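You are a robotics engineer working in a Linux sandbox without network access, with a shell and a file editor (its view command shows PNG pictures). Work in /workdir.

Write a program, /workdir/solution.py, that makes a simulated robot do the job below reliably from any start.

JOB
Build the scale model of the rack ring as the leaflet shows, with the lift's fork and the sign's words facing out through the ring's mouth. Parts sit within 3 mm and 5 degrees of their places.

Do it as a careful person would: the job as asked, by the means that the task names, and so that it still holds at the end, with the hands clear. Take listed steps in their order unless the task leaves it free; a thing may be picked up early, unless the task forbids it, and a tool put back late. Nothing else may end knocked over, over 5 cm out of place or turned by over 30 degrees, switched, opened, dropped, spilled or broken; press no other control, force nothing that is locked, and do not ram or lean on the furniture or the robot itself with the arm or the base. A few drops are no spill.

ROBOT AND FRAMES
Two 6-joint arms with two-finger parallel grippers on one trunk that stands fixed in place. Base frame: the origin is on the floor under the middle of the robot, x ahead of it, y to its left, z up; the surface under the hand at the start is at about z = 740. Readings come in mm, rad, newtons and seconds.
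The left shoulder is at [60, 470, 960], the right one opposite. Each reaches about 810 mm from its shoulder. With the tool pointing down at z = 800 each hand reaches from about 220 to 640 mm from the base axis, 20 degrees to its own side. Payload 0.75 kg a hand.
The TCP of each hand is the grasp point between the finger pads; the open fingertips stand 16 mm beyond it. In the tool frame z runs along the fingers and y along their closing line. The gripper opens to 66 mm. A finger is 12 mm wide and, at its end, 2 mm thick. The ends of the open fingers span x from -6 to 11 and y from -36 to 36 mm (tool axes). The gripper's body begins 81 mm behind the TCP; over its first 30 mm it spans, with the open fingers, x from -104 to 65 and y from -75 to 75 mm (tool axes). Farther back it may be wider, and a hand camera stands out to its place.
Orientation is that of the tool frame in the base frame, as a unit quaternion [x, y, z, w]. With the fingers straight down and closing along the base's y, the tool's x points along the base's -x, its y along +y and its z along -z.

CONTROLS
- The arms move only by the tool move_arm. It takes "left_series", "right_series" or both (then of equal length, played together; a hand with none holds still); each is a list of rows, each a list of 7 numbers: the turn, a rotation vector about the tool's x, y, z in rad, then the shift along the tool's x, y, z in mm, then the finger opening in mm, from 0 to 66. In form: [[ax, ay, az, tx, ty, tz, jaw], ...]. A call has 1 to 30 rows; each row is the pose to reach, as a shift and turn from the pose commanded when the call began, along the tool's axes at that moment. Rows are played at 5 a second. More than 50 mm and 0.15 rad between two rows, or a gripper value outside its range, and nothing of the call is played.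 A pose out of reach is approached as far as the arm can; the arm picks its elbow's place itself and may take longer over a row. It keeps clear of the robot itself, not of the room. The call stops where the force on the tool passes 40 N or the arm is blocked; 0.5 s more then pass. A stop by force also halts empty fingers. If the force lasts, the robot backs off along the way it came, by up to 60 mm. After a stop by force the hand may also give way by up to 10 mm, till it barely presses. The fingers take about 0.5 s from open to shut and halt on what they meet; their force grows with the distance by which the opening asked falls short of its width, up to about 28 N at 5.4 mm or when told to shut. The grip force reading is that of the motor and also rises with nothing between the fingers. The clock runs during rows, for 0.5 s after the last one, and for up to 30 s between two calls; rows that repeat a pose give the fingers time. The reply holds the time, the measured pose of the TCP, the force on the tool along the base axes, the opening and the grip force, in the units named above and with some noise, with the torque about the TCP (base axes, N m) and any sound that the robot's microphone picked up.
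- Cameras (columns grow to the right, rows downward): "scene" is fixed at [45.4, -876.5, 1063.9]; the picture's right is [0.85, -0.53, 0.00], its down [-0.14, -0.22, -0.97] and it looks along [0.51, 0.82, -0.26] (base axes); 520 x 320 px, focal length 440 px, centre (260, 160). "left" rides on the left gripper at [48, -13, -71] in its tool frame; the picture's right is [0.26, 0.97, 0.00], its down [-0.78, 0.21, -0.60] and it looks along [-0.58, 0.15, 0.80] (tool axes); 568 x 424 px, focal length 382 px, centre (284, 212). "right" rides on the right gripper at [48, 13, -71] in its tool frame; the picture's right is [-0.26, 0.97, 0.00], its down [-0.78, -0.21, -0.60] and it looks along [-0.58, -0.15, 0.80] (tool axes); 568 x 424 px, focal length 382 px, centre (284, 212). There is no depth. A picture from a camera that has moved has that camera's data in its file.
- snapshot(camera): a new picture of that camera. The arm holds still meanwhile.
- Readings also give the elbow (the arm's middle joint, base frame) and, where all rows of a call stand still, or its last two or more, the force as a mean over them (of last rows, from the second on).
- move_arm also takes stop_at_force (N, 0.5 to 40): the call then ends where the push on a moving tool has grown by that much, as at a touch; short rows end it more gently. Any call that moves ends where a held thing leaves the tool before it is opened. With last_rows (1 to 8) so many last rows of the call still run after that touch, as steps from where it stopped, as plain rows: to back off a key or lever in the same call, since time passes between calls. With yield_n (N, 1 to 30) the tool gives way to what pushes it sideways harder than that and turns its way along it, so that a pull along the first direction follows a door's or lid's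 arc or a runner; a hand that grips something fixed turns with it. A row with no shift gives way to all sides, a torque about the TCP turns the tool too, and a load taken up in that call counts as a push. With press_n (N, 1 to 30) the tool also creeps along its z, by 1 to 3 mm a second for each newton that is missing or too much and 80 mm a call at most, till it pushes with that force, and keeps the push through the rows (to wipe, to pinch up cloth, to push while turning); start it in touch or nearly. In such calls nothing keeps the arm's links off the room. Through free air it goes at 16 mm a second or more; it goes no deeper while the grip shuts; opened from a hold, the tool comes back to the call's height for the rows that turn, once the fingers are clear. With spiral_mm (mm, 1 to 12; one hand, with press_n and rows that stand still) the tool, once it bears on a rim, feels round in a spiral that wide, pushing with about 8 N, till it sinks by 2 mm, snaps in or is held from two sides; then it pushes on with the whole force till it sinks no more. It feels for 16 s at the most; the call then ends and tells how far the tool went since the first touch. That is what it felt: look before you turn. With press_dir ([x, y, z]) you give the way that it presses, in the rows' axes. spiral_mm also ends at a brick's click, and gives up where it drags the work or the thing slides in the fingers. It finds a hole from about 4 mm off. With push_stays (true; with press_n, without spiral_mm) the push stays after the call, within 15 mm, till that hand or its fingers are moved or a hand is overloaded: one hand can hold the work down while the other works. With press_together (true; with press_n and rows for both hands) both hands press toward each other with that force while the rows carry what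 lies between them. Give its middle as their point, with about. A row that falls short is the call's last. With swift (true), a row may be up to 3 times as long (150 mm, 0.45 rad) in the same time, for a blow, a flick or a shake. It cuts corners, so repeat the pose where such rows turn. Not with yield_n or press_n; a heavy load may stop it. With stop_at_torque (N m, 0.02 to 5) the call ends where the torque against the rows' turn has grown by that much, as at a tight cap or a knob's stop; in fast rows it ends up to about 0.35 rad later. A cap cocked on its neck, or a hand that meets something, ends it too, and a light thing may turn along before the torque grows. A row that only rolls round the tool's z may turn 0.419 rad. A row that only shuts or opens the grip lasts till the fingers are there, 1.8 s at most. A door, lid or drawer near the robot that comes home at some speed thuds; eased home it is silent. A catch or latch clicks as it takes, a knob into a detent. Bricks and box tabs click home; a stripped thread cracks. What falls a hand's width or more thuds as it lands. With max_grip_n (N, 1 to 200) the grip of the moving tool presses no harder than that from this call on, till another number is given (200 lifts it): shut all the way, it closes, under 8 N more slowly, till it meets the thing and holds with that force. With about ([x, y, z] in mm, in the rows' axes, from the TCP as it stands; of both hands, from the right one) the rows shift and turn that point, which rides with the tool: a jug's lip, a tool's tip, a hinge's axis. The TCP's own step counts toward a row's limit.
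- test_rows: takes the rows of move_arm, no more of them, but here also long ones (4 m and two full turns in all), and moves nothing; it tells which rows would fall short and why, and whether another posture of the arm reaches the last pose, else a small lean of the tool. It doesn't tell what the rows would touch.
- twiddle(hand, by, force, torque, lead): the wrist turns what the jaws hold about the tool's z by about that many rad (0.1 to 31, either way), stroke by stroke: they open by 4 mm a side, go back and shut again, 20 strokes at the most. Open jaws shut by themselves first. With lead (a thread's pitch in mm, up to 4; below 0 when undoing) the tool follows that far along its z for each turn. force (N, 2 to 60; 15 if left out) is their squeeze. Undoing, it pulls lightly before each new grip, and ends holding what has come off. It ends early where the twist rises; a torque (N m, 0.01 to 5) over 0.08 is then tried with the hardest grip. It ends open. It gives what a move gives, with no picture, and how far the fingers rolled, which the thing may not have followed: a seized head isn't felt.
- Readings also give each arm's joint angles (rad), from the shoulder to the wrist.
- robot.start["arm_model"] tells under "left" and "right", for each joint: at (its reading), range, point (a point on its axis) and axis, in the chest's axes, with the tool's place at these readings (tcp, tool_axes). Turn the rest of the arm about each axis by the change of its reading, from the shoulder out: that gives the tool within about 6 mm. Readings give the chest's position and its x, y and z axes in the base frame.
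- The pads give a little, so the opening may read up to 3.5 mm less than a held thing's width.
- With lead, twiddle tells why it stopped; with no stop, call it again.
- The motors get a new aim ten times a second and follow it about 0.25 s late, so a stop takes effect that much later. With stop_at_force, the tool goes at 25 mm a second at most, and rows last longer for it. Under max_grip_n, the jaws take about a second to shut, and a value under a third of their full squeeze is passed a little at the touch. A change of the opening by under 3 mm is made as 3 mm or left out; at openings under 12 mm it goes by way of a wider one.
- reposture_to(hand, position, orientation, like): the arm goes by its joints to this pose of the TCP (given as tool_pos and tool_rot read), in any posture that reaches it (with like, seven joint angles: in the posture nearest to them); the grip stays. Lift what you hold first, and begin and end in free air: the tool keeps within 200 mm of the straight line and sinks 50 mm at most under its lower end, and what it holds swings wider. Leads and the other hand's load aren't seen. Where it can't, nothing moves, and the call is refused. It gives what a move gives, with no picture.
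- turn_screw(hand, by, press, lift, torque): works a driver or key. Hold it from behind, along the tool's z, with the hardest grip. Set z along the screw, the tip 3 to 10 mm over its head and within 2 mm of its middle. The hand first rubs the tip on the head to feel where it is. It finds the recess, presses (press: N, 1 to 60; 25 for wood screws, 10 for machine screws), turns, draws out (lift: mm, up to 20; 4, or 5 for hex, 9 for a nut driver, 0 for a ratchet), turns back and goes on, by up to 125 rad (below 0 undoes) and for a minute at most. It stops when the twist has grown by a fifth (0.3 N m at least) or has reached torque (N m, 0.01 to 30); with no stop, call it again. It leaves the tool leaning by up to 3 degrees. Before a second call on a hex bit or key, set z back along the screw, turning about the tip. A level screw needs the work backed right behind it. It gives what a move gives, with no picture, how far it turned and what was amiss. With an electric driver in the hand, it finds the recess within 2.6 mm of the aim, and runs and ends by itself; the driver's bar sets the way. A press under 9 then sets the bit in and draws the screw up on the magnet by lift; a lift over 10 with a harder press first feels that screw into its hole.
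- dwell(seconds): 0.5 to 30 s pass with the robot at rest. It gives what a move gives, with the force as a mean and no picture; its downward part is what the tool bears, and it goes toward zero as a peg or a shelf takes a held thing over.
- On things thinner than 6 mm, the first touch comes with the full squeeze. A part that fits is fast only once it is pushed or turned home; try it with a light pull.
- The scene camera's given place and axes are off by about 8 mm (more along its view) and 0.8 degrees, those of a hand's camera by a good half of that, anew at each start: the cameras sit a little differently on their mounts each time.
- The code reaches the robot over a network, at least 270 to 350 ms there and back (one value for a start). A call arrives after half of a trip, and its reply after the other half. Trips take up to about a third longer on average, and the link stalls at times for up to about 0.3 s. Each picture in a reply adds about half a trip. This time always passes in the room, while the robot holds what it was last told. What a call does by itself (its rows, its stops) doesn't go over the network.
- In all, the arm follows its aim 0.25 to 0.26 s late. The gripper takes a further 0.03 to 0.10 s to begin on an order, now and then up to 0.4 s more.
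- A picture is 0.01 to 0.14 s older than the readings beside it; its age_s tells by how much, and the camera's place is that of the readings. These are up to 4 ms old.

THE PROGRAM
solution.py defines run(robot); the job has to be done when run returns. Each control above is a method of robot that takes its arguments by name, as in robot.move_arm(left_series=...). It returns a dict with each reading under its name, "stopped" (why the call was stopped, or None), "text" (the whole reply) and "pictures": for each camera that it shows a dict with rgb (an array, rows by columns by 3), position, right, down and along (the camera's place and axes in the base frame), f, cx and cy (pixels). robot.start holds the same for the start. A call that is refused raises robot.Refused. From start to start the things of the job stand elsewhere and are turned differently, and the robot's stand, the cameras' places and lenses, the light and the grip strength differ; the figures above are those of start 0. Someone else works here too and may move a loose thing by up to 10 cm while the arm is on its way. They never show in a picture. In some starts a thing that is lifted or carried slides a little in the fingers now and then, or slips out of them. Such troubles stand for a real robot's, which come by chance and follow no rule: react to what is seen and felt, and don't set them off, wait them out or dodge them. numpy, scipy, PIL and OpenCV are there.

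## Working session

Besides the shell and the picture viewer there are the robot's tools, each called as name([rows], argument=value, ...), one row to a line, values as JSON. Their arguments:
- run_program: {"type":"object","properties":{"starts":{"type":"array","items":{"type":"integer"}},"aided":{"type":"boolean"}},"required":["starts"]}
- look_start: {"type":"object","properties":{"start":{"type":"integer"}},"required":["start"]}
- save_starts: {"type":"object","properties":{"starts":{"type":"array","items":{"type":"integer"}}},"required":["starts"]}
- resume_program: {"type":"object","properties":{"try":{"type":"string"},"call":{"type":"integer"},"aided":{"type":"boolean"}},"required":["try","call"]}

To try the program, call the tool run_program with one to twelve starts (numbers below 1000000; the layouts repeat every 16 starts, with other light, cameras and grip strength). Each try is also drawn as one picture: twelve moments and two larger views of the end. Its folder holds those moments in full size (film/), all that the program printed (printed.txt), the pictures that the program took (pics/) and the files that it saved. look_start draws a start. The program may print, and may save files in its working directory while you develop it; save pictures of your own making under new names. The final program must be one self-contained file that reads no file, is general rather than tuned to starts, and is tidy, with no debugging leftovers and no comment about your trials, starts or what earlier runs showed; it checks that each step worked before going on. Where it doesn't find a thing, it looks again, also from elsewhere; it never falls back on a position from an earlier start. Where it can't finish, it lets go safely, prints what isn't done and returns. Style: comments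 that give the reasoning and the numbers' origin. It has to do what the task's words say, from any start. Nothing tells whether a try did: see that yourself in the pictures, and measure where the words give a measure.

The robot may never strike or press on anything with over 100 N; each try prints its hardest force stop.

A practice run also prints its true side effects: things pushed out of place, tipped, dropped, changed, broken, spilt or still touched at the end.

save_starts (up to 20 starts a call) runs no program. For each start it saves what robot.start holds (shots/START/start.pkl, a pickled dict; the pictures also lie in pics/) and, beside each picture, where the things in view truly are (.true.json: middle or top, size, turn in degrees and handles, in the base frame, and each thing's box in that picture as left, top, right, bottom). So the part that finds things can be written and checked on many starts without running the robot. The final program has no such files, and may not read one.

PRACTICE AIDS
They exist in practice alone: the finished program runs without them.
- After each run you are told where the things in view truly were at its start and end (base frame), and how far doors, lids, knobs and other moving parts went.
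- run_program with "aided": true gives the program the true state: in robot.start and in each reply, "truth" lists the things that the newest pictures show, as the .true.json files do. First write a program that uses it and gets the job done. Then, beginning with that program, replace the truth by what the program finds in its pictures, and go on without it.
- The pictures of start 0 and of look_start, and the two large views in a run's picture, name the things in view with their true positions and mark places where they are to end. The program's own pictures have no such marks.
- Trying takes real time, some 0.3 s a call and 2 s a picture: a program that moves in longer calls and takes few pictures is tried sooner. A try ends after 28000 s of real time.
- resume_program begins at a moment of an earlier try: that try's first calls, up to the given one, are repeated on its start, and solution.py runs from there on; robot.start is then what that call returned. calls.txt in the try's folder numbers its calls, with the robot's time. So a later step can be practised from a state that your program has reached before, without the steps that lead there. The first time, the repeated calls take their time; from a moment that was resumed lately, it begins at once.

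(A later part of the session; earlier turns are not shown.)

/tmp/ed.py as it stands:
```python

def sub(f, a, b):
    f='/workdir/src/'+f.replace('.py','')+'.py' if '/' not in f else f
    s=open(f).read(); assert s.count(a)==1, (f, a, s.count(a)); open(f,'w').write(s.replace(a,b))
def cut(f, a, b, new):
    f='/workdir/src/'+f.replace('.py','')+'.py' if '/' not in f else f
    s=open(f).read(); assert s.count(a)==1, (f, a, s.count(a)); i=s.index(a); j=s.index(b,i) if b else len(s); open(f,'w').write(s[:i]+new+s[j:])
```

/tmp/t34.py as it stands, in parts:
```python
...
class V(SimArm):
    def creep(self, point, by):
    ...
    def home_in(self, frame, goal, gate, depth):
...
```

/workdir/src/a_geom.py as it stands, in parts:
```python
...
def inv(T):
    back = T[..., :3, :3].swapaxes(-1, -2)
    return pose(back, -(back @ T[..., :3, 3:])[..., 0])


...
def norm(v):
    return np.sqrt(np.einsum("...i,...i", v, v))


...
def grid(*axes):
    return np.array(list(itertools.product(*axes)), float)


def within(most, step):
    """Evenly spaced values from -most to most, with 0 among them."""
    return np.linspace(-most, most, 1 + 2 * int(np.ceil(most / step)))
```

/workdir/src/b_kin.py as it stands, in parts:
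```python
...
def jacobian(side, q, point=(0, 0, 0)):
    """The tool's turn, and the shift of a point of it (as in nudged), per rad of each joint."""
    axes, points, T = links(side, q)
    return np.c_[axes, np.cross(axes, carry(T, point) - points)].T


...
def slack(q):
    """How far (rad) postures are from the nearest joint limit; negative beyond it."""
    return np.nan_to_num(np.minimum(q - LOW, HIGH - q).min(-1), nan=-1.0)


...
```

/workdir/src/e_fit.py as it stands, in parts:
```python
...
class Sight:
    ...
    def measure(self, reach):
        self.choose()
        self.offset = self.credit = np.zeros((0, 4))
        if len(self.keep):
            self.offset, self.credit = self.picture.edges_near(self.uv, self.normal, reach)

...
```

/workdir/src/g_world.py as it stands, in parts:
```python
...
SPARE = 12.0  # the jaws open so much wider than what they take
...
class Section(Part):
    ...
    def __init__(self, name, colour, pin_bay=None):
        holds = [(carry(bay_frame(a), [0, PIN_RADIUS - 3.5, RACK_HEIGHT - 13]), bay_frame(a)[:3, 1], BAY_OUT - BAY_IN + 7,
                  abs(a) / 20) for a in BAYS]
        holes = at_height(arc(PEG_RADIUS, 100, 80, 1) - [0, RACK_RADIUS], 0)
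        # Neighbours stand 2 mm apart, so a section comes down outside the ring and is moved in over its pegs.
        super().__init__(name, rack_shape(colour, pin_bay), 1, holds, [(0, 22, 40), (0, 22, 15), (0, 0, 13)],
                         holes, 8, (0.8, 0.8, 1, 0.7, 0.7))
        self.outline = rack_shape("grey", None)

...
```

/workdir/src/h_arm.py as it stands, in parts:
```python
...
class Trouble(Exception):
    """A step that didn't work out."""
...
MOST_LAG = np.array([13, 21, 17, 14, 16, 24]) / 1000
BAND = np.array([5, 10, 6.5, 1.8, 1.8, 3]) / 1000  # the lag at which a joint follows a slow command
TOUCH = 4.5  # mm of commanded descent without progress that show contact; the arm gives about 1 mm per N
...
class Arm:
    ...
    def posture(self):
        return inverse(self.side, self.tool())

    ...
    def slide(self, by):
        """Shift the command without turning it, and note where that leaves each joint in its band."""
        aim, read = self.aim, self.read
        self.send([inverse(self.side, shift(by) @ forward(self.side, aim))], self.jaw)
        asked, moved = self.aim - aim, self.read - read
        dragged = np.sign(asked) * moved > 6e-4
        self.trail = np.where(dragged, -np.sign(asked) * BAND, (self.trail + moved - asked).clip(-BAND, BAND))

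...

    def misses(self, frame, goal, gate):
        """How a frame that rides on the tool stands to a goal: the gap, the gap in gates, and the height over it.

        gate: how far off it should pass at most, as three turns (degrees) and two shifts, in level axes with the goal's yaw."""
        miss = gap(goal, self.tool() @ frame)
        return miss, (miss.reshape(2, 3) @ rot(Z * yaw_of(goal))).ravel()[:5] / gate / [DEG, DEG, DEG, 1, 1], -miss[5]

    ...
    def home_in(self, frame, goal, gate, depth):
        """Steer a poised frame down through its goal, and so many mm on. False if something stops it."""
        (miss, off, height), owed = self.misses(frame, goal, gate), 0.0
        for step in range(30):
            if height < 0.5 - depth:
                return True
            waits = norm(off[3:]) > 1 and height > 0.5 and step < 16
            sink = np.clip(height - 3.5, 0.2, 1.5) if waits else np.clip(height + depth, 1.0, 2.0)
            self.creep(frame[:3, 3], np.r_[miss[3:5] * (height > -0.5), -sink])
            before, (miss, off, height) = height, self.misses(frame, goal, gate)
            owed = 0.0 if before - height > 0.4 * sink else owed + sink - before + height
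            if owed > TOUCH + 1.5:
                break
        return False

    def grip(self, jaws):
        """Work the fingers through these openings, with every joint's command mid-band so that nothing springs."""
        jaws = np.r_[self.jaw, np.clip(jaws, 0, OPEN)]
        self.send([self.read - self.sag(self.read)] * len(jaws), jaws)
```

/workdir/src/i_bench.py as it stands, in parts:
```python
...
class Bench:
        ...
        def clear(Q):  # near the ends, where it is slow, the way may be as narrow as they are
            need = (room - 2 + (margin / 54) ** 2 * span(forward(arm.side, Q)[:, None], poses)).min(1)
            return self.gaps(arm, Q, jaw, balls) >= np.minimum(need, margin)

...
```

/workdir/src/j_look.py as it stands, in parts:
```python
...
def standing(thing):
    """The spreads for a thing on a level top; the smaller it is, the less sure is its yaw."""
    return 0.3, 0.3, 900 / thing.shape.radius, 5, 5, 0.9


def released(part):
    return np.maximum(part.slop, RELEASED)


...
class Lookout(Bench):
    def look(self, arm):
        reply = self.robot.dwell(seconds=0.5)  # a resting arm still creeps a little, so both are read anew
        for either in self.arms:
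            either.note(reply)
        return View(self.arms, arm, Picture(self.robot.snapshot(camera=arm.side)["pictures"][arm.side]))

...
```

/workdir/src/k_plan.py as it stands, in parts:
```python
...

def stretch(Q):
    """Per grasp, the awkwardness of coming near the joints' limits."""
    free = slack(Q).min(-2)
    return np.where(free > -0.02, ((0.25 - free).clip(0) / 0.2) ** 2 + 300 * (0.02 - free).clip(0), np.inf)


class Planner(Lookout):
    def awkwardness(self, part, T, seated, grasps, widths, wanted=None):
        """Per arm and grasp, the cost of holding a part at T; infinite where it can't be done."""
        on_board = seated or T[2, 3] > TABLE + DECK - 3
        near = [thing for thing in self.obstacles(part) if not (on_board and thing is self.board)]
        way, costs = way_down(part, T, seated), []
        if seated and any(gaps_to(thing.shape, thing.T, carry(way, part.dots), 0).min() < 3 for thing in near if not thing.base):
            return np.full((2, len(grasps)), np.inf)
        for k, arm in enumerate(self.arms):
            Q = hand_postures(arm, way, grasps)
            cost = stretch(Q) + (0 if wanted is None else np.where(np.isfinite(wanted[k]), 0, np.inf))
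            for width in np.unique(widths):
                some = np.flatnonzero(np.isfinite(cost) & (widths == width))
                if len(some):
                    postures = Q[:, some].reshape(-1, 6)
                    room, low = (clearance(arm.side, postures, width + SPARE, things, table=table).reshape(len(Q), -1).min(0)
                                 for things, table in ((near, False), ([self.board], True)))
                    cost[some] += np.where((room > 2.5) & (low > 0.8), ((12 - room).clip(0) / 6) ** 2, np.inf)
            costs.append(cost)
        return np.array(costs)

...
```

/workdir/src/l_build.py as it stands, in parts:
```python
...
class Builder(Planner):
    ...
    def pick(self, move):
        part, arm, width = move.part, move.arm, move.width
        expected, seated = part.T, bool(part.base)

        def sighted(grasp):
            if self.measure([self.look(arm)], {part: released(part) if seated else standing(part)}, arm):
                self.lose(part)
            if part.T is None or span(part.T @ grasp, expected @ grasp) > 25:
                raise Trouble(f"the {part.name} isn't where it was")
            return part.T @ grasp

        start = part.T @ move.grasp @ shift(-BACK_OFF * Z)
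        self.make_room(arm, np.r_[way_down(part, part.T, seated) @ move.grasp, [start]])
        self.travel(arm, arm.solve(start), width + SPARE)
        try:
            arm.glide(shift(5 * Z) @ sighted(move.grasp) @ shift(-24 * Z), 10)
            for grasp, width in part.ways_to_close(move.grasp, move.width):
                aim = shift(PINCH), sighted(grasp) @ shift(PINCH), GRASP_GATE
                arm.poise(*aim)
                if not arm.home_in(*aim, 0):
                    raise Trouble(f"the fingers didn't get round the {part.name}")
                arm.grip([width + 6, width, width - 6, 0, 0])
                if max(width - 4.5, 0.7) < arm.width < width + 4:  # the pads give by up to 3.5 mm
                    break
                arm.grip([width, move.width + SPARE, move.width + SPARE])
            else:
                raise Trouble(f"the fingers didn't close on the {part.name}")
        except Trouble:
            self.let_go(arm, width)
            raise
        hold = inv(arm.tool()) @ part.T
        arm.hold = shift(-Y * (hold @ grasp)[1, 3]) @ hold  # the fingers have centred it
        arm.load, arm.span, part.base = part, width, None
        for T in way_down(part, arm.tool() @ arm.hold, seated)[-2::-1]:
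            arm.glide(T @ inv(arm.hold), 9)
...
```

```bash
cd /workdir; cat src/a_geom.py src/b_kin.py; cat /tmp/t34.py; cat tools/simarm.py; cat tools/rep.py
```

```text
import collections
import functools
import itertools

import cv2
import numpy as np
from scipy import fft
from scipy.linalg import block_diag
from scipy.optimize import least_squares
from scipy.sparse.csgraph import shortest_path
from scipy.spatial import ConvexHull, cKDTree
from scipy.spatial.transform import Rotation

# ======================================================================================
# Poses: 4 x 4 matrices, millimetres and radians
# ======================================================================================

DEG = np.pi / 180
X, Y, Z = np.eye(3)
TABLE = 740.0  # height of the table top, from the task


def pose(R=np.eye(3), p=(0, 0, 0)):
    T = np.zeros(np.broadcast_shapes(np.shape(R)[:-2], np.shape(p)[:-1]) + (4, 4))
    T[..., :3, :3], T[..., :3, 3], T[..., 3, 3] = R, p, 1
    return T


def rot(v):
    """Rotation matrix of a rotation vector."""
    return cv2.Rodrigues(np.asarray(v, float))[0]


def rotvec(R):
    return Rotation.from_matrix(R).as_rotvec()


def shift(*p):
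    return pose(p=p if len(p) == 3 else p[0])


def turn(v):
    return pose(rot(v))


def flat(x, y, z, yaw):
    return pose(rot(Z * yaw), (x, y, z))


def changes(rows):
    """Poses from rows of three turns (degrees) and three shifts."""
    return pose(Rotation.from_rotvec(rows[:, :3] * DEG).as_matrix(), rows[:, 3:])


def inv(T):
    back = T[..., :3, :3].swapaxes(-1, -2)
    return pose(back, -(back @ T[..., :3, 3:])[..., 0])


def carry(T, P):
    """Points P, given in the frame T (or in each of several frames), in T's parent frame."""
    return np.asarray(P, float) @ T[..., :3, :3].swapaxes(-1, -2) + (T[..., None, :3, 3] if T.ndim > 2 else T[:3, 3])


def nudged(T, d):
    """T turned about its own origin by d[:3] and shifted by d[3:], both in its parent's axes."""
    return pose(rot(d[:3]) @ T[:3, :3], T[:3, 3] + d[3:])


def gap(A, B):
    """The d for which nudged(B, d) is A."""
    turns = rotvec(A[..., :3, :3] @ B[..., :3, :3].swapaxes(-1, -2))
    return np.concatenate([turns, A[..., :3, 3] - B[..., :3, 3]], -1)


def norm(v):
    return np.sqrt(np.einsum("...i,...i", v, v))


def unit(v):
    v = np.asarray(v, float)
    return v / np.maximum(norm(v), 1e-9)[..., None]


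def yaw_of(T):
    return np.arctan2(T[1, 0], T[0, 0])


def grid(*axes):
    return np.array(list(itertools.product(*axes)), float)


def within(most, step):
    """Evenly spaced values from -most to most, with 0 among them."""
    return np.linspace(-most, most, 1 + 2 * int(np.ceil(most / step)))


# ======================================================================================
# Kinematics of the arms, for many postures at once (lengths as in robot.start["arm_model"])
# ======================================================================================

SHOULDER = {"left": np.array([60, 470, 960.0]), "right": np.array([60, -470, 960.0])}
SENSE = {"left": -1, "right": 1}  # the left arm counts its three roll joints the other way
UPPER_ARM, FOREARM, WRIST_TO_TCP = np.array([59.55, 0, 300]), 300.0, 199.7
FLANGE_TO_TOOL = np.array([[0, 0, 1], [0, 1, 0], [-1, 0, 0.0]])
# The joint ranges, drawn in so that sag and offsets never push a command past a limit. Elbow and
# wrist pitch also keep away from the stretched postures, where small tool moves need large turns.
LOW = np.array([-2.9, -1.6, 0.5, -2.85, 0.25, -2.88])
HIGH = np.array([2.9, 1.16, 2.7, 2.85, 2.03, 2.88])


def spin(axis, angle):
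    R = np.zeros(np.shape(angle) + (3, 3))
    i, j = (axis + 1) % 3, (axis + 2) % 3
    R[..., axis, axis] = 1
    R[..., i, i] = R[..., j, j] = np.cos(angle)
    R[..., j, i] = np.sin(angle)
    R[..., i, j] = -R[..., j, i]
    return R


def links(side, q):
    """Each joint's axis, a point on it, and the tool's pose."""
    g, q = SENSE[side], np.asarray(q, float)
    base = spin(2, g * q[..., 0])
    upper = base @ spin(1, q[..., 1])
    fore = upper @ spin(1, q[..., 2] - np.pi / 2)
    rolled = fore @ spin(0, g * q[..., 3])
    hand = rolled @ spin(1, q[..., 4]) @ spin(0, g * q[..., 5])
    elbow = SHOULDER[side] + upper @ UPPER_ARM
    wrist = elbow + FOREARM * fore[..., 0]
    shoulder = np.broadcast_to(SHOULDER[side], elbow.shape)
    axes = [g * base[..., 2], base[..., 1], base[..., 1], g * fore[..., 0], rolled[..., 1], g * hand[..., 0]]
    return (np.stack(axes, -2), np.stack([shoulder, shoulder, elbow, wrist, wrist, wrist], -2),
            pose(hand @ FLANGE_TO_TOOL, wrist + WRIST_TO_TCP * hand[..., 0]))


def forward(side, q):
    return links(side, q)[2]


def jacobian(side, q, point=(0, 0, 0)):
    """The tool's turn, and the shift of a point of it (as in nudged), per rad of each joint."""
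    axes, points, T = links(side, q)
    return np.c_[axes, np.cross(axes, carry(T, point) - points)].T


def wrist_of(T):
    return T[..., :3, 3] - WRIST_TO_TCP * T[..., :3, 2]


def inverse(side, T):
    """Joint angles for tool poses, elbow up and wrist not flipped; nan where they are too far."""
    g, w = SENSE[side], wrist_of(T) - SHOULDER[side]
    upper, crook = norm(UPPER_ARM), np.arctan2(UPPER_ARM[0], UPPER_ARM[2])
    bend = (norm(w) ** 2 - upper ** 2 - FOREARM ** 2) / (2 * upper * FOREARM)
    bend = np.arccos(np.where(np.abs(bend) <= 1, bend, np.nan))
    heading = np.arctan2(w[..., 1], w[..., 0])
    lean = np.arctan2(norm(w[..., :2]), w[..., 2]) - np.arctan2(FOREARM * np.sin(bend), upper + FOREARM * np.cos(bend))
    M = (spin(2, heading) @ spin(1, lean + bend - np.pi / 2)).swapaxes(-1, -2) @ T[..., :3, :3] @ FLANGE_TO_TOOL.T
    return np.stack([g * heading, lean - crook, bend + crook, g * np.arctan2(M[..., 1, 0], -M[..., 2, 0]),
                     np.arccos(M[..., 0, 0].clip(-1, 1)), g * np.arctan2(M[..., 0, 1], M[..., 0, 2])], -1)


def slack(q):
    """How far (rad) postures are from the nearest joint limit; negative beyond it."""
    return np.nan_to_num(np.minimum(q - LOW, HIGH - q).min(-1), nan=-1.0)


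def joints_read(side, reply):
    """The joint angles, sharpened by the tool's and elbow's positions, which have finer digits."""
    coarse = np.array(reply[side + "_joint angles"])[[0, 1, 3, 4, 5, 6]]
    axes, points, T = links(side, coarse)
    read = pose(Rotation.from_quat(reply[side + "_tool_rot"]).as_matrix(), reply[side + "_tool_pos"])
    elbow = np.cross(axes, points[2] - points).T * [1, 1, 0, 0, 0, 0]
    A = np.vstack([np.eye(6), jacobian(side, coarse), elbow])
    b = np.r_[np.zeros(6), gap(read, T), reply[side + "_elbow"] - points[2]]
    noise = np.repeat([4e-4, 4e-4, 8e-4, 0.1, 0.2], 3)
    return coarse + np.linalg.lstsq(A / noise[:, None], b / noise, rcond=None)[0]


def gravity(side, q):
    """The torque (N m) that the arm's own weight puts on each joint; masses as usual for such an arm."""
    axes, points, T = links(side, q)
    shoulder, elbow, wrist = points[1:4]
    weights = [(1, 7.8, 0.3 * shoulder + 0.7 * elbow), (2, 7.2, 0.4 * elbow + 0.6 * wrist),
               (4, 1.2, carry(T, [0, 0, -155])), (5, 5.9, carry(T, [-12, 0, -95]))]
    return sum((np.arange(6) <= last) * (np.cross(at - points, -Z * newtons) * axes).sum(1)
               for last, newtons, at in weights) / 1000


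exec(open('/workdir/tools/simarm.py').read())
P=dict(doubt=0.07,care=0.6,gain=1.0,size=0.0,hover=2.5,until=-1.5,maxs=3,wait=1.0,opt=1.0,mins=1.2)
class V(SimArm):
    def creep(self, point, by):
        J, per_mm = jacobian(self.side, self.posture(), point)[3:], np.linalg.inv(jacobian(self.side, self.aim))[:, 3:]
        best, care = np.zeros(3), np.array([1, 1, P['care']])
        for size in (9, 3, 0.8):
            tried = best + size * GR
            trails = self.trail - tried @ per_mm.T
            held = trails.clip(-BAND*P['opt'], BAND*P['opt'])
            doubt = P['doubt'] * norm((held - self.trail.clip(-BAND*P['opt'], BAND*P['opt'])) * norm(J.T * care))
            moves=(held - trails) @ J.T
            k=np.argmin(np.sqrt(norm((moves - by) * care)**2+doubt**2+(P['size']*norm(tried))**2)); best = tried[k]
        self.slide(best); return -moves[k,2]
    def home_in(self, frame, goal, gate, depth):
        (miss, off, height), owed = self.misses(frame, goal, gate), 0.0
        for step in range(30):
            if height < 0.5 - depth: return True
            waits = norm(off[3:]) > P['wait'] and height > 0.5 and step < 16
            sink = np.clip(height - P['hover'], 0.2, 1.5) if waits else np.clip(height + depth, P['mins'], P['maxs'])
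            sink=self.creep(frame[:3, 3], np.r_[P['gain']*miss[3:5] * (height > P['until']), -sink])
            before, (miss, off, height) = height, self.misses(frame, goal, gate)
            owed = 0.0 if abs(before - height) > max(0.4 * sink, 0.5) else owed + sink - before + height
            if owed > TOUCH + 1.5: break
        return False
GR=grid(*[within(1, 0.2)] * 3)
def t(**k):
    old=dict(P); P.update(k); evaluate(V,5,'%-22s'%str(k).replace("'",'')); P.update(old)
if __name__=='__main__':
    BAND[:]=np.array([5.5,9.5,8.5,2.5,1.8,4.8])/1000
    t(); t(doubt=0.03); t(doubt=0.1); t(gain=0.8); t(maxs=2); t(maxs=4.5); t(care=1); t(care=0.35); t(hover=1.2); t(opt=0.9); t(wait=0.6)
# offline model of the soft arm: command noise on a grid, backlash in each joint
exec(open('/workdir/tools/dev.py').read())
import pickle,glob,os
class SimArm(Arm):
    def __init__(self, side, q, rng):
        self.side, self.rng = side, rng
        self.offset, self.tilt, self.bias, self.trail = np.zeros(6), np.zeros(2), np.zeros(6), np.zeros(6)
        self.load = None; self.jaw = 20; self.read = q.copy(); self.aim = q - self.sag(q); self.calls = 0
        self.B = np.array([5.6, 9.5, 9, 2.6, 1.8, 4.8]) / 1000 * rng.uniform(0.8, 1.2, 6); self.err = rng.normal(size=6) * [0.5, 1.5, 1.5, 1, 1, 0.5] / 1000
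        self.G = Rotation.random(random_state=rng.integers(1e9)).as_matrix(); self.R0 = forward(side, q)[:3, :3] @ rot(rng.normal(size=3) * 0.02); self.track = []
    def send(self, aims, jaws):
        self.calls += 1
        for aim in aims:
            T = forward(self.side, aim)
            a = inverse(self.side, pose(self.R0 @ rot(np.round(rotvec(self.R0.T @ T[:3, :3]) / 0.0073) * 0.0073), self.G @ np.round(self.G.T @ T[:3, 3])))
            if not np.isfinite(a).all(): a = aim
            e = a + SAG * gravity(self.side, a) + self.err; B = self.B + self.rng.normal(size=6) * 0.0005
            self.read = np.clip(self.read, e - B, e + B)
        self.read = self.read + (e - self.read) * 0.02 + self.rng.normal(size=6) * 1.5e-4
        self.aim = aim; self.track.append(self.tool())
    def solve(self, T): return inverse(self.side, T)
def cases():
    if os.path.exists('/tmp/cases.pkl'): return pickle.load(open('/tmp/cases.pkl', 'rb'))
    th = make_things(); out = {}
    for f in sorted(glob.glob('/workdir/runs/02[68]_*/m_*.pkl')):
        m = pickle.load(open(f, 'rb')); a = m['state']['arms'][m['worker']]
        if a['load'] and len(m['views']) == 2:
            p = th[a['load']]; out[f.split('/')[-2], a['load']] = (m['worker'], a['read'], a['hold'] @ shift(p.tips.mean(0)), p.gate, a['load'])
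    out = list(out.values()); pickle.dump(out, open('/tmp/cases.pkl', 'wb')); return out
def trial(case, rng, cls=SimArm, depth=2.5):
    side, q, frame, gate, name = case
    goal = shift(-8 * Z) @ forward(side, q) @ frame
    arm = cls(side, inverse(side, shift([*rng.normal(size=2) * 2, 25]) @ goal @ inv(frame)), rng)
    arm.poise(frame, goal, gate); goal = shift(*rng.normal(size=2) * 0.4, 0) @ goal; n = arm.calls; arm.track = [arm.tool()]
    ok = arm.home_in(frame, goal, gate, depth)
    m = np.array([gap(T @ frame, goal) for T in arm.track]); h = m[:, 5]
    k = np.flatnonzero(h < -1)
    if not len(k) or k[0] == 0: return np.nan, np.nan, arm.calls - n, q[2], n
    k = k[0]; u = (h[k - 1] + 1) / (h[k - 1] - h[k]); at = m[k - 1] + u * (m[k] - m[k - 1])
    return norm(at[3:5]), norm(m[:k + 1, 3:5]).max(), arm.calls - n, q[2], n
def evaluate(cls=SimArm, reps=3, label=''):
    rng = np.random.default_rng(0); r = np.array([trial(c, rng, cls) for c in cases() for _ in range(reps)])
    txt = label
    for lo, hi in ((0, 0.9), (0.9, 3)):
        x = r[(r[:, 3] > lo) & (r[:, 3] < hi)]
        txt += ' | n%d abort %.2f land %.2f/%.2f <0.6: %.2f >1.5: %.2f max %.1f calls %.1f' % (len(x), np.isnan(x[:, 0]).mean(), *np.nanpercentile(x[:, 0], [50, 90]), (x[:, 0] < 0.6).mean(), (x[:, 0] > 1.5).mean(), np.nanpercentile(x[:, 1], 95), x[:, 2].mean())
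    print(txt, flush=True)
# offline replay of a logged measure call
exec(open('/workdir/tools/dev.py').read())
import json
_h=open('/workdir/tools/x_log.py').read(); exec(_h[_h.index('def state_of'):_h.index('class Tap')])
_U=np.r_[[1/DEG]*3,1,1,1]
class _R: pass
_B={}
def bench(run):
    if run not in _B:
        r=_R(); r.start=load(f'/workdir/runs/{run}/start.pkl'); _B[run]=Builder(r)
    return _B[run]
def picture(run,index):
    fs=sorted((f for f in glob.glob(f'/workdir/runs/{run}/pics/*.png') if not os.path.basename(f).startswith('000_')),key=lambda f:int(os.path.basename(f).split('_')[0]))
    f=fs[index-1]; j=json.load(open(f[:-3]+'json')); j['rgb']=cv2.imread(f)[...,::-1]
    return Picture(j)
def unpack(run,b,packed):
    arms={a.side:a for a in b.arms}; views=[]
    for side,index,reads,widths in packed:
        v=View(b.arms,arms[side],picture(run,index))
        v.reads={a:(a.read if np.array_equal(a.read,reads[s]) else reads[s]) for s,a in arms.items()}; v.widths={a:widths[s] for s,a in arms.items()}; views.append(v)
    return views
def replay(run,n):
    m=load(f'/workdir/runs/{run}/m_{n:03d}.pkl'); b=bench(run); restore(b,m['state'])
    doubts={b.things[k]:v for k,v in m['doubts'].items()}
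    return b,unpack(run,b,m['views']),doubts,next(a for a in b.arms if a.side==m['worker'])
def show(run,ns,scale=1.5,cols=2,name='view/a.png'):
    ims=[]
    for n in ns:
        b,views,doubts,w=replay(run,n); got={}
        keep=Scene.keep; sup=support
        init=Scene.__init__
        def spy(self,*a,**k): init(self,*a,**k); got['scene']=self
        Scene.__init__=spy
        amiss=b.measure(views,doubts,w); Scene.__init__=init
        ss=got['scene'].sights(views,doubts)
        for v in views:
            own=[s for s in ss if s.view is v]
            im=draw(own,scale) if own else cv2.resize(v.picture.rgb,None,fx=scale,fy=scale)
            cv2.putText(im,f'm{n} {v.arm.side} '+str([t.name for t in amiss]),(5,18),0,0.6,(255,255,0),2); ims.append(im)
    sheet(ims,cols,name)
if __name__=='__main__' and len(sys.argv)>2 and sys.argv[0].endswith('rep.py'): show(sys.argv[1],list(map(int,sys.argv[2:])))
```

```bash
cd /workdir; cat /tmp/ev.sh; cat tools/eval_held.py; cat /tmp/cmp.py; cat tools/dev.py; ls runs
```

```text
cd /workdir; export OMP_NUM_THREADS=1 OPENBLAS_NUM_THREADS=1
python tools/eval_held.py /tmp/$1a.pkl 028_start7 028_start5 028_start0 & python tools/eval_held.py /tmp/$1b.pkl 028_start1 028_start2 028_start13; wait
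# replays the two-view measures of held parts and compares with the logged truth
exec(open('/workdir/tools/rep.py').read().replace("__main__","x"))
import time
NAMES={'pedestal':'model pedestal','mast':'model lift mast','fork':'model lift fork','bin':'model bin','tie beam':'model tie beam','sign':'model sign'}
def err(b,part,truth):
    tb=[t for t in truth if t['name']=='model board']
    if not tb: return None
    c=carry(part.T,(part.shape.corners.min(0)+part.shape.corners.max(0))/2); cb=carry(b.board.T,[0,0,10])
    ts=[t for t in truth if (t['name']==NAMES[part.name] if part.name in NAMES else 'rack' in t['name'])]
    if not ts: return None
    t=min(ts,key=lambda t:norm(np.array(t['centre'])-c))
    d=(c-cb)-(np.array(t['centre'])-tb[0]['centre'])
    if norm(d)>15: return None
    return np.r_[np.degrees(np.arccos(np.clip(part.T[:3,2]@b.board.T[:3,2],-1,1)))-t['tilt'],d]
rows=[]; t0=time.time()
for run in sys.argv[2:]:
    count=collections.Counter()
    for f in sorted(glob.glob(f'/workdir/runs/{run}/m_*.pkl')):
        m=load(f); ld=m['state']['arms'][m['worker']]['load']
        if not ld or len(m['views'])!=2: continue
        count[ld]+=1
        if count[ld]>(4 if ld=='sign' else 2): continue
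        n=int(f[-7:-4]); b,views,doubts,w=replay(run,n); amiss=b.measure(views,doubts,w); e=err(b,w.load,m['truth'])
        ss=Scene(b,doubts,w).sights(views,[w.load])
        if e is not None: rows.append((run,n,ld.split()[0] if 'rack' not in ld else 'rack',e,bool(amiss)))
pickle.dump(rows,open(sys.argv[1],'wb')); print(len(rows),time.time()-t0)
import pickle,sys,numpy as np
np.set_printoptions(precision=2,suppress=True,linewidth=200)
R=[sum((pickle.load(open(f'/tmp/{a}{k}.pkl','rb')) for k in 'ab'),[]) for a in sys.argv[1:]]
for nm in dict.fromkeys(r[2] for r in R[0]):
    print('%-9s'%nm,*['n%d rms %s big %d amiss %d |'%(len(E),np.sqrt((E**2).mean(0)),(np.abs(E).max(1)>2).sum(),sum(r[4] for r in rows if r[2]==nm)) for rows in R for E in [np.array([r[3] for r in rows if r[2]==nm])]])
print([(r[0][4:],r[1],r[2],np.round(r[3],1).tolist()) for r in R[-1] if np.abs(r[3]).max()>2.4][:14])
import glob,pickle,sys,os
_ns=globals()
for _f in sorted(glob.glob('/workdir/src/*.py')):
    exec(compile(open(_f).read(),_f,'exec'),_ns)
np.set_printoptions(precision=2,suppress=True,linewidth=200)
def load(f): return pickle.load(open(f,'rb'))
def draw(sights,scale=2,img=None,crop=None):
    p=sights[0].picture
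    im=cv2.resize(p.rgb,None,fx=scale,fy=scale,interpolation=cv2.INTER_CUBIC) if img is None else img
    for s in sights:
        s.measure(3)
        if not len(s.keep): continue
        miss,sure=s.errors(0.9)
        for uv,k,w in zip(s.uv,sure,s.weight):
            c=(0,255,0) if k>0.5 else (255,0,0)
            cv2.circle(im,tuple((((uv+0.5)*scale-0.5)*16).astype(int)),16 if scale>1.5 else 8,c,-1,cv2.LINE_AA,4)
    if crop:
        uv=np.vstack([s.uv for s in sights[:1]]); c=(uv.min(0)+uv.max(0))/2*scale if len(uv) else np.array([284,212])*scale
        im=cv2.getRectSubPix(im,(crop,crop),tuple(c))
    return im
def sheet(ims,cols,name='view/a.png'):
    ims=list(ims)
    while len(ims)%cols: ims.append(ims[0]*0)
    cv2.imwrite('/workdir/'+name,np.vstack([np.hstack(ims[i:i+cols]) for i in range(0,len(ims),cols)])[...,::-1])
def true_pose(t): return flat(t['centre'][0],t['centre'][1],t['foot_top_z'][0],t['yaw']*DEG)
002_start1
003_start0
004_start9
005_start6
006_start6
007_start6
008_start6
009_start6
010_start6
011_start6
012_start6
013_start0
013_start2
013_start3
013_start5
014_start0
014_start5
014_start7
014_start9
015_start1
015_start10
015_start13
015_start15
015_start2
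015_start4
015_start5
015_start8
016_start13
016_start4
016_start6
016_start9
017_start13
017_start4
017_start6
017_start9
018_start13
018_start4
019_start4
020_start4
021_start13
021_start4
022_start4
023_start4
024_start4
025_start13
025_start4
026_start13
026_start3
026_start4
026_start6
027_start13
028_start0
028_start1
028_start13
028_start2
028_start5
028_start7
029_start4
030_start4
031_start4
032_start4
```

```bash
cd /workdir; cat > /tmp/e1.py <<'EOF'
exec(open('/tmp/ed.py').read())
sub('h_arm', "BAND = np.array([5, 10, 6.5, 1.8, 1.8, 3]) / 1000", "BAND = np.array([5, 9, 7.5, 2.2, 1.7, 4.3]) / 1000")
cut('h_arm', "    def creep(self, point, by):", "    def misses(", '''    def creep(self, point, by):
        """Move a point of the tool by a few mm; returns the move that is to be expected in free air.

        A turn of the command reaches the motors in jumps of about 0.01 rad, which jolt the wrist, so the command is
        only shifted. A joint follows once it trails at the edge of its band; the shift is sought that allows for that."""
        J, per_mm = jacobian(self.side, self.posture(), point)[3:], np.linalg.inv(jacobian(self.side, self.aim))[:, 3:]
        best, care = np.zeros(3), np.array([1, 1, 0.6])
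        for size in (9, 3, 0.8):
            tried = best + size * grid(*[within(1, 0.2)] * 3)
            trails = self.trail - tried @ per_mm.T
            held = trails.clip(-BAND, BAND)
            moves = (held - trails) @ J.T
            doubt = 0.04 * norm((held - self.trail) * norm(J.T * care))  # crossing a band is never exact
            k = np.argmin(np.hypot(norm((moves - by) * care), doubt))
            best = tried[k]
        self.slide(best)
        return moves[k]

''')
cut('h_arm', "            sink = np.clip(height - 3.5", "        return False\n", '''            sink = np.clip(height - 2.5, 0.2, 1.5) if waits else np.clip(height + depth, 1.2, 3)
            due = -self.creep(frame[:3, 3], np.r_[miss[3:5] * (height > -1.5), -sink])[2]
            before, (miss, off, height) = height, self.misses(frame, goal, gate)
            owed = 0.0 if abs(before - height) > max(0.4 * due, 0.5) else owed + due - before + height
            if owed > TOUCH + 0.5:
                break
''')
sub('g_world', "holes, 8, (0.8, 0.8, 1, 0.7, 0.7))", "holes, 7, (0.8, 0.8, 1, 0.7, 0.7))")
EOF
python /tmp/e1.py; grep -n "PICK tie" -A42 runs/028_start7/log.txt | head -90 | cut -c1-190
```

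```text
934:[1049 1572s] PICK tie beam right cost 0.6 lean 30 at [ 479.51 -413.32  739.2 ] spot None
935-[1050 1578s]   travel right to [ 462.01 -380.81  800.97] miss [-0.09 -0.19 -0.29  1.12  1.74 -1.66] width 33.6
936-[1052 1579s] m115  tie beam 230/0.87 [ 0.33 -0.2  -0.02 -0.41  0.61 -1.01]
937-[1053 1581s]   glide miss [-0.1  -0.05  0.02  0.3   0.48 -1.14]
938-[1055 1583s] m116  tie beam 183/0.86 [ 0.39 -0.18 -0.    0.18  0.4   0.04]
939-[1056 1585s]   glide miss [-0.26 -0.22  0.09  2.46  0.5   0.16]
940-[1057 1586s]   glide miss [-0.24 -0.31 -0.16  1.6  -0.09 -0.27]
941-[1058 1587s]    slide [-0. -0. -2.] -> [-0.09  0.04 -1.83] F [0.5, 1.7, 3.0] z 762.0
942-[1058 1587s]   poised [ 0.22 -0.01 -0.07  0.81  1.29  7.9 ]
943-[1059 1588s]     creep [-1.48 -1.64 -1.  ] -> [-2.14 -0.9  -1.78] F [1.5, 0.1, 1.2] [ 0.01 -0.    0.3   0.49 -0.98  6.12]
944-[1060 1589s]     creep [4.8 1.8 0. ] -> [ 1.04  0.15 -2.04] F [-4.2, -0.7, 2.2] [-0.23  0.12 -0.02  0.88 -0.09  4.06]
945-[1061 1590s]     creep [-4.36  3.88 -4.08] -> [ 0.24  0.9  -2.01] F [0.7, -0.1, 1.9] [ 0.08 -0.03 -0.35  0.24  0.57  2.07]
946-[1062 1591s]     creep [-1.2  -0.28 -2.4 ] -> [-0.24  0.21 -0.88] F [-0.3, 0.3, 3.9] [ 0.14 -0.14 -0.22 -0.05  0.5   1.21]
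947-[1063 1592s]     creep [ 0.44  0.16 -0.76] -> [ 0.    0.03 -0.08] F [-0.7, 0.6, 4.7] [ 0.1  -0.19 -0.08 -0.06  0.54  1.14]
948-[1064 1593s]     creep [ 0.44  0.16 -0.76] -> [ 0.09 -0.09  0.01] F [-2.1, -0.4, 7.1] [ 0.07 -0.25 -0.01  0.06  0.58  1.16]
949-[1065 1594s]     creep [ 0.44  0.32 -0.76] -> [-0.03  0.21 -0.25] F [-3.9, 0.2, 10.1] [ 0.06 -0.32  0.02 -0.12  0.67  0.92]
950-[1066 1596s]     creep [-2.56 -1.2  -0.2 ] -> [-0.    0.07  0.08] F [-0.9, 1.3, 10.1] [ 0.19 -0.53  0.01 -0.15  0.72  1.03]
951-[1067 1597s]     creep [-1.64 -0.16 -2.84] -> [-0.03 -0.03 -0.12] F [-0.3, 1.1, 13.2] [ 0.33 -0.76  0.12 -0.12  0.72  0.94]
952-[1068 1598s]     creep [-0.76 -0.44 -1.04] -> [-0.05 -0.04 -0.04] F [-0.8, 1.9, 14.4] [ 0.38 -0.89  0.19 -0.08  0.67  0.92]
953-[1068 1598s]   home_in depth 0 False creeps 10 off [ 0.38 -0.89  0.19 -0.08  0.67  0.92]
954-[1069 1600s]   glide miss [ 0.09 -0.   -0.25  0.1  -0.29 -1.14]
955-[1069 1600s] PRINT Trouble: the fingers didn't get round the tie beam.
956-[1069 1600s] ======== ADVANCE tie beam
957:[1069 1600s] PICK tie beam right cost 1.4 lean 38 at [ 479.28 -412.3   738.24] spot None
958-[1070 1602s]   travel right to [ 444.85 -353.85  796.76] miss [-0.21 -0.15  0.17  1.    1.04 -0.52] width 33.6
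959-[1072 1603s] m117  tie beam 134/0.87 [-0.52  0.01  0.01  0.18 -0.64  0.49]
960-[1073 1606s]   glide miss [-0.16 -0.15 -0.08  1.2   0.89  1.57]
961-[1075 1607s] m118  tie beam 199/0.87 [ 0.06 -0.1  -0.03 -0.17  0.3  -0.35]
962-[1076 1609s]   glide miss [ 0.14 -0.19 -0.    0.67  0.59  0.74]
963-[1077 1610s]   glide miss [0.14 0.01 0.31 2.18 0.47 1.28]
964-[1078 1611s]    slide [-0. -0. -2.] -> [ 0.24  0.17 -2.31] F [-2.3, -2.0, 2.1] z 762.2
965-[1078 1611s]   poised [0.03 0.15 0.28 0.66 2.47 8.95]
966-[1079 1612s]     creep [-7.04  0.6  -2.52] -> [-1.05 -0.96 -1.51] F [0.5, 0.8, 1.9] [ 0.66  0.06 -0.2   0.96  1.07  7.45]
967-[1080 1614s]     creep [-2.4  -0.16 -3.6 ] -> [-2.29 -0.39 -2.24] F [0.9, 0.5, 1.4] [ 0.76 -0.13 -0.45  0.16 -1.13  5.24]
968-[1081 1615s]     creep [ 1.64 -3.28 -1.96] -> [ 0.42  0.39 -1.91] F [1.5, 0.1, 2.8] [ 0.88 -0.07  0.03  0.03 -0.48  3.32]
969-[1082 1616s]     creep [ 3.6   1.48 -0.16] -> [-0.77 -0.38 -2.07] F [-4.6, -2.2, 2.5] [ 0.58 -0.07 -0.19 -0.02 -1.41  1.25]
970-[1083 1617s]     creep [ 1.2   0.92 -0.2 ] -> [ 0.93  0.16 -0.09] F [-5.2, -1.9, 5.5] [ 0.49 -0.14 -0.32  0.32 -0.55  1.17]
971-[1084 1618s]     creep [ 0.6   0.44 -1.2 ] -> [ 0.48  0.03 -0.17] F [-7.5, -0.5, 7.6] [ 0.45 -0.23 -0.45  0.54 -0.16  1.01]
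972-[1085 1619s]     creep [ 0.2   0.04 -1.  ] -> [ 0.41  0.22 -0.01] F [-8.2, -0.7, 9.2] [ 0.45 -0.29 -0.46  0.57  0.31  1.01]
973-[1086 1620s]     creep [-2.08  3.76 -1.04] -> [-0.22  0.01  0.03] F [-5.3, -2.3, 9.5] [ 0.29 -0.49 -0.38  0.47  0.12  1.08]
974-[1087 1621s]     creep [-0.16  0.44 -1.04] -> [ 0.09  0.26 -0.21] F [-7.4, -2.0, 13.9] [ 0.3  -0.66 -0.32  0.32  0.34  0.89]
975-[1088 1622s]     creep [-0.44  0.32 -1.32] -> [ 0.08  0.06 -0.03] F [-7.8, -3.0, 15.7] [ 0.33 -0.79 -0.35  0.32  0.44  0.89]
976-[1089 1623s]     creep [0.28 0.32 3.  ] -> [-0.18 -0.19  0.12] F [-2.9, -2.5, 9.9] [ 0.28 -0.85 -0.41  0.4   0.17  1.02]
977-[1089 1623s]   home_in depth 0 False creeps 11 off [ 0.28 -0.85 -0.41  0.4   0.17  1.02]
978-[1090 1625s]   glide miss [-0.17  0.16 -0.03 -0.21 -0.28 -0.37]
979-[1090 1625s] PRINT Trouble: the fingers didn't get round the tie beam.
980-[1090 1625s] ======== ADVANCE tie beam
981:[1090 1625s] PICK tie beam right cost 0.9 lean 38 at [ 479.29 -412.64  738.37] spot None
982-[1091 1627s]   travel right to [ 458.52 -376.78  797.33] miss [-0.18 -0.27  0.3   1.88 -0.6   0.45] width 33.6
983-[1093 1629s] m119  tie beam 176/0.87 [ 0.09  0.04  0.04  0.16 -0.16 -0.03]
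984-[1094 1631s]   glide miss [ 0.1  -0.23  0.1   1.2   0.61  0.36]
985-[1096 1632s] m120  tie beam 256/0.87 [ 0.37 -0.06 -0.02 -0.36  0.14 -0.15]
986-[1097 1634s]   glide miss [ 0.2  -0.27 -0.06  2.14  0.44  0.6 ]
987-[1098 1636s]   glide miss [ 0.11 -0.44  0.15  1.71  0.33  0.38]
988-[1099 1637s]    slide [-0. -0. -2.] -> [-0.86 -0.2  -1.93] F [1.4, -0.1, 2.2] z 761.5
989-[1099 1637s]   poised [ 0.41 -0.13  0.22  0.33  0.89  8.47]
990-[1100 1638s]     creep [-2.4  -0.76 -2.84] -> [-2.47 -0.43 -2.66] F [1.4, -0.3, 1.6] [ 0.45 -0.08  0.16 -0.55 -1.47  5.81]
991-[1101 1639s]     creep [ 1.8  -4.04 -1.36] -> [ 0.06  0.28 -2.63] F [-0.1, -0.4, 1.4] [ 0.33 -0.1   0.78 -0.76 -1.18  3.18]
992-[1102 1640s]     creep [4.8  1.2  1.92] -> [ 1.69 -0.32 -0.18] F [-4.2, -1.5, 1.7] [0.19 0.07 0.6  0.35 0.07 2.98]
993-[1103 1641s]     creep [ 0.32  0.4  -1.96] -> [ 0.7   0.03 -1.54] F [-4.5, -0.2, 4.4] [0.07 0.02 0.57 0.68 0.67 1.45]
994-[1104 1642s]     creep [-1.92  3.76 -1.48] -> [ 0.03  0.11 -0.15] F [-2.9, -1.5, 5.7] [-0.02 -0.18  0.44  0.63  0.71  1.33]
995-[1105 1643s]     creep [-0.44  0.44 -1.64] -> [ 0.12 -0.05 -0.13] F [-3.7, -1.2, 6.9] [-0.01 -0.3   0.39  0.75  0.78  1.22]
996-[1106 1644s]     creep [-5.24 -1.64 -2.96] -> [-0.08 -0.09  0.04] F [-0.2, -0.8, 7.5] [ 0.33 -0.58  0.23  0.81  0.68  1.31]
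997-[1107 1645s]     creep [-1.36  0.16 -2.12] -> [ 0.09  0.21 -0.02] F [2.2, 0.5, 8.8] [ 0.38 -0.68  0.3   0.69  0.88  1.31]
998-[1108 1646s]     creep [ 1.48  1.2  -0.2 ] -> [-0.04 -0.01 -0.01] F [-2.0, -1.5, 10.7] [ 0.35 -0.7   0.34  0.69  0.84  1.3 ]
999-[1108 1646s]   home_in depth 0 False creeps 9 off [ 0.35 -0.7   0.34  0.69  0.84  1.3 ]
1000-[1109 1648s]   glide miss [ 0.02 -0.22 -0.08  1.12 -0.11 -0.61]
1001-[1109 1648s] PRINT Trouble: the fingers didn't get round the tie beam.
1002-[1109 1648s] ======== ADVANCE tie beam
1003:[1109 1648s] PICK tie beam right cost 1.8 lean 45 at [ 479.09 -412.66  738.19] spot None
1004-[1110 1651s]   travel right to [ 441.02 -348.88  791.02] miss [ 0.17 -0.21  0.08  0.6   0.97 -0.31] width 33.6
1005-[1112 1652s] m121  tie beam 138/0.85 [-0.52  0.09  0.09  0.2  -0.42  0.63]
1006-[1113 1654s]   glide miss [ 0.24 -0.13 -0.18  1.12  1.03 -0.41]
1007-[1115 1656s] m122  tie beam 149/0.86 [-0.05 -0.12 -0.14  0.16  0.04 -0.12]
1008-[1116 1658s]   glide miss [ 0.02 -0.24 -0.15  0.8   0.16  0.95]
1009-[1117 1659s]   glide miss [-0.06 -0.04  0.21  1.48  0.7   0.35]
1010-[1118 1660s]    slide [-0. -0. -2.] -> [ 0.65 -0.15 -1.07] F [-2.2, -1.6, 1.9] z 761.7
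1011-[1118 1660s]   poised [ 0.03 -0.1   0.19  0.6   2.16  9.3 ]
1012-[1119 1662s]     creep [-1.64  3.76  4.48] -> [-1.   -0.3  -0.09] F [-0.3, -0.3, -0.4] [-0.01  0.01 -0.29  0.34  1.06  9.19]
1013-[1120 1663s]     creep [-5.72 -3.   -6.48] -> [-2.11 -1.36 -1.78] F [1.0, 0.9, -0.3] [ 0.58 -0.09 -0.55  0.47 -1.44  7.43]
1014-[1121 1664s]     creep [ 0.88 -2.24 -3.32] -> [ 0.74  0.67 -1.72] F [-0.3, 0.1, 1.3] [ 0.86 -0.12 -0.14  0.27 -0.37  5.71]
1015-[1122 1665s]     creep [-0.04 -1.2  -2.12] -> [-0.29 -0.3  -2.24] F [-0.3, 1.4, 2.0] [ 0.67 -0.11  0.14  0.38 -0.74  3.47]
1016-[1123 1666s]     creep [4.36 2.8  0.16] -> [ 0.72  0.69 -2.23] F [-2.9, -2.0, 3.0] [ 0.63 -0.05 -0.2   0.14  0.17  1.23]
1017-[1124 1667s]     creep [ 0.    0.28 -1.2 ] -> [-0.11 -0.09 -0.09] F [-4.0, -1.0, 3.9] [ 0.55 -0.08 -0.23  0.16  0.02  1.15]
1018-[1125 1668s]     creep [ 0.16  0.28 -1.2 ] -> [ 0.37  0.13 -0.34] F [-6.3, -0.8, 7.0] [ 0.47 -0.26 -0.28  0.25  0.38  0.84]
1019-[1126 1669s]     creep [0.28 0.32 3.28] -> [-0.01  0.04  0.09] F [-4.4, -0.6, 3.2] [ 0.23 -0.29 -0.17  0.22  0.39  0.93]
1020-[1127 1670s]     creep [0.04 0.32 1.  ] -> [-0.01 -0.01 -0.02] F [-2.2, -1.3, 1.3] [ 0.2  -0.28 -0.15  0.22  0.38  0.91]
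1021-[1128 1671s]     creep [0.04 0.32 1.  ] -> [-0.21  0.    0.08] F [-1.9, -0.9, 0.6] [ 0.11 -0.27 -0.26  0.11  0.17  0.98]
1022-[1129 1672s]     creep [0.   0.16 0.6 ] -> [-0.15  0.05 -0.03] F [-0.6, -1.6, 0.4] [ 0.07 -0.21 -0.28 -0.01  0.06  0.94]
1023-[1129 1672s]   home_in depth 0 False creeps 11 off [ 0.07 -0.21 -0.28 -0.01  0.06  0.94]
```

```bash
cd /workdir; cat > /tmp/e2.py <<'EOF'
exec(open('/tmp/ed.py').read())
sub('l_build', """        expected, seated = part.T, bool(part.base)

        def sighted(grasp):
            if self.measure([self.look(arm)], {part: released(part) if seated else standing(part)}, arm):
""", """        expected, seated, views = part.T, bool(part.base), []

        def sighted(grasp):
            views.append(self.look(arm))
            if self.measure(views, {part: released(part) if seated else standing(part)}, arm):
""")
sub('l_build', """                if not arm.home_in(*aim, 0):
                    raise Trouble(f"the fingers didn't get round the {part.name}")
""", """                if not arm.home_in(*aim, 0) and arm.misses(*aim)[2] > 2.5:  # nearer than that, it has met the table
                    raise Trouble(f"the fingers didn't get round the {part.name}")
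""")
sub('l_build', """                arm.grip([width, move.width + SPARE, move.width + SPARE])
""", """                arm.grip([width, move.width + SPARE, move.width + SPARE])
                views.clear()
""")
cut('k_plan', "def stretch(Q):", "class Planner", '''def stretch(Q, fine=False):
    """Per grasp, the awkwardness of coming near the joints' limits, and of working with a straight elbow.

    Commands reach the motors in steps of about 1 mm, which jolt a straight arm's joints the most."""
    free, jolt = slack(Q).min(-2), 0.58 / np.sin((Q[..., -4, :, 2] - 0.2) / 2)
    limits = ((0.25 - free).clip(0) / 0.2) ** 2 + 300 * (0.02 - free).clip(0)
    return np.where(free > -0.02, limits + (0.8 if fine else 0.25) * (jolt ** 2 - 1).clip(0), np.inf)


''')
sub('k_plan', "cost = stretch(Q) + (0 if", "cost = stretch(Q, seated) + (0 if")
EOF
python /tmp/e2.py; grep -n "ADVANCE sign" runs/028_start7/log.txt; awk 'NR>=1290' runs/028_start7/log.txt | grep -E " m[0-9]+ |SITS|PRINT|ADVANCE|lowered|READ|home_in" | cut -c1-260 | head -60
```

```text
1203:[1303 1905s] ======== ADVANCE sign
1312:[1425 2076s] ======== ADVANCE sign
[1405 2039s] m151  board 187/0.81 112/0.87 [ 0.2  -0.13  0.03 -0.13 -0.24  0.34] | tie beam 143/0.77 88/0.85 [ 0.15 -0.86  0.38  1.71  0.04 -0.18] | sign 43/0.60 85/0.84 [ 0.98 -2.34  0.28  0.67 -2.07  0.01]
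[1405 2039s] SITS tie beam True [ 0.55 -0.17 -0.12 -1.15  1.43 -0.03]
[1405 2039s] SITS sign False [ 1.99  1.3  -0.19 -1.33  2.27  1.66]
[1411 2048s] m152  board 183/0.81 144/0.84 [ 0.03  0.12 -0.01 -0.23 -0.25 -0.38] | tie beam 147/0.75 191/0.78 [ 0.06  0.42 -0.1  -0.18 -0.07  0.39] | sign 75/0.68 82/0.85 [ 1.7   0.81  0.43 -0.78  1.16  1.27]
[1411 2048s] SITS tie beam True [ 0.25 -0.14 -0.22 -1.39  1.21  0.56]
[1411 2048s] SITS sign False [ 1.26  2.96  0.2  -2.78  1.42  3.13]
[1417 2056s] m153  board 182/0.78 113/0.81 [-0.06 -0.03 -0.05  0.24  0.22  0.16] | tie beam 146/0.75 230/0.73 [-0.05  0.18  0.05  0.17  0.07 -0.01] | sign 50/0.72 119/0.81 [ 1.61  1.65 -0.5  -0.27  0.33  0.82]
[1417 2056s] SITS tie beam True [ 0.05 -0.13 -0.12 -1.03  1.2   0.43]
[1417 2056s] SITS sign False [-0.42  4.6  -0.31 -2.68  0.97  3.83]
[1425 2076s] m154  board 101/0.81 203/0.83 [-0.08 -0.07 -0.06  0.11 -0.11 -0.46] | tie beam 206/0.77 171/0.80 [-0.1  -0.51 -0.05  0.02 -0.01 -0.46] | sign 124/0.81 75/0.83 [ 0.22 -1.51 -0.34  0.7  -0.11 -0.46]
[1425 2076s] SITS tie beam True [ 0.49 -0.15 -0.11 -0.88  1.26  0.53]
[1425 2076s] SITS sign False [ 1.02  4.93 -0.53 -2.44  1.72  3.93]
[1425 2076s] PRINT The sign isn't in its place.
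[1425 2076s] ======== ADVANCE sign
[1429 2086s] m155  sign 59/0.87 [ 0.1  -0.61 -0.14 -0.28  0.29 -5.32]
[1432 2090s] m156  sign 73/0.87 [ 0.03 -0.71  0.   -0.53  0.3  -5.5 ]
[1440 2099s]   home_in depth 0 True creeps 5 off [-0.79  0.43 -0.63 -0.94  0.17 -0.01]
[1445 2106s] m157  sign 64/0.88 [ 1.23 -3.55 -1.45  0.34 -0.05  5.44]
[1448 2110s] m158  board 26/0.85 [ 0.18 -0.34  1.18 -0.6   1.86  4.42] | sign 64/0.88 [ 1.21  3.07 -0.32 -2.62  1.44 -2.47]
[1455 2121s] m159  board 83/0.80 28/0.87 [-0.44  0.21 -1.17  0.35 -1.32 -4.89] | tie beam 203/0.23 83/0.87 [-0.1   0.29 -1.72 -0.34  1.55 -5.53] | sign 78/0.20 63/0.87 [ 1.4   0.6  -0.24  1.05  0.97  4.07]
[1460 2128s] m160  board 84/0.70 45/0.88 [ 0.29 -0.02 -0.   -0.24 -0.37  0.28] | tie beam 186/0.19 49/0.88 [ 0.57 -0.05  0.06 -0.08 -1.02 -0.23] | sign 73/0.29 67/0.87 [-3.    0.56  0.59  0.45 -1.04  2.25]
[1467 2137s] m161  board 84/0.78 47/0.88 [-0.09 -0.16 -0.06  0.22 -0.1   0.48] | tie beam 205/0.19 49/0.86 [-0.01 -0.03 -0.    0.03 -0.05  0.15] | sign 91/0.43 66/0.86 [ 0.04  0.01  0.03  0.03 -0.05  0.29]
[1476 2148s]   home_in depth 2.5 True creeps 9 off [-0.06  0.16 -0.24 -0.09 -0.25 -4.78]
[1479 2151s]   lowered to 1.5364037851288685
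[1485 2158s] m162  board 83/0.79 73/0.86 [-0.18  0.21  0.06 -0.29  0.1  -0.02] | tie beam 157/0.22 71/0.86 [-0.23  0.32  0.28  1.12 -1.28  0.35] | sign 85/0.56 62/0.87 [ 0.49 -0.05  0.37  0.63  0.21 -1.24]
[1485 2158s] SITS tie beam True [ 0.19  0.5  -0.32  0.74  1.45 -0.9 ]
[1485 2158s] SITS sign True [ 0.52  0.47 -0.56  0.73  1.61 -0.95]
[1493 2178s] m163  board 160/0.81 153/0.85 [ 0.14  0.21  0.01  0.34 -0.29 -0.07] | mast 51/0.64 44/0.60 [ 0.04 -0.11 -0.87  0.65 -0.65  0.45] | fork 64/0.65 20/0.45 [ 0.59 -0.77 -0.08  0.93 -0.11 -0.24] | bin 7/0.68 4/0.72 [ 0.82  0.72 -0.51 -0.55  0.5  -0.38]
[1493 2178s] SITS mast True [ 2.61  0.01 -0.83  0.61  0.45  0.69]
[1493 2178s] SITS fork True [ 5.44  0.44 -0.34  0.47 -0.38 -1.48]
[1493 2178s] SITS bin True [ 4.74  0.68 -0.67  0.25 -1.42 -4.27]
[1499 2193s] m164  board 156/0.75 100/0.84 [ 0.17 -0.03  0.12 -0.43  0.04 -0.  ] | plain ra 183/0.61 130/0.81 [ 0.73  0.25  0.12 -1.21  1.49  0.22] | plain ra 173/0.63 154/0.69 [ 0.28 -0.06  0.39 -0.55  0.24  0.31] | plain ra 201/0.64 141/0.75 [ 0.1  -0.14  0.
[1499 2193s] SITS plain rack section 1 True [-0.11  0.35  0.06 -1.12 -0.45  0.55]
[1499 2193s] SITS plain rack section 2 True [-0.29  0.02 -0.06  0.14 -0.46  0.53]
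[1499 2193s] SITS plain rack section 3 True [-0.06 -0.27  0.02  0.63 -0.75  0.3 ]
[1505 2202s] m165  board 225/0.73 136/0.84 [-0.08 -0.21 -0.16  0.17 -0.64  0.48] | red-foot 192/0.42 106/0.61 [-0.11  0.24  1.75  0.58 -0.32  0.7 ] | green-fo 74/0.61 133/0.85 [ 0.05 -0.2  -1.11  0.94 -0.02  0.84] | tie beam 221/0.65 181/0.78 [-0.69 -0.06 -0.1
[1505 2202s] SITS red-footed rack section True [-0.19 -0.03  1.36 -0.46  0.87  0.13]
[1505 2202s] SITS green-footed rack section True [-0.07  0.23 -1.05 -0.36  1.02  0.47]
[1505 2202s] SITS tie beam True [ 0.05 -0.1  -0.34  0.19  1.72  0.69]
[1505 2202s] SITS sign True [ 0.15 -0.13 -0.38  0.32  1.83  0.38]
[1508 2209s] m166  sign 101/0.82 [-0.86 -1.29 -1.15 -0.04  1.43 -0.48]
[1508 2209s] READ SIGN True -93
[1508 2209s] PRINT The model is built.
```

```bash
cd /workdir; export OMP_NUM_THREADS=1 OPENBLAS_NUM_THREADS=1; python tools/rep.py 028_start7 155 156 157 158
```

```text
(no output)
```

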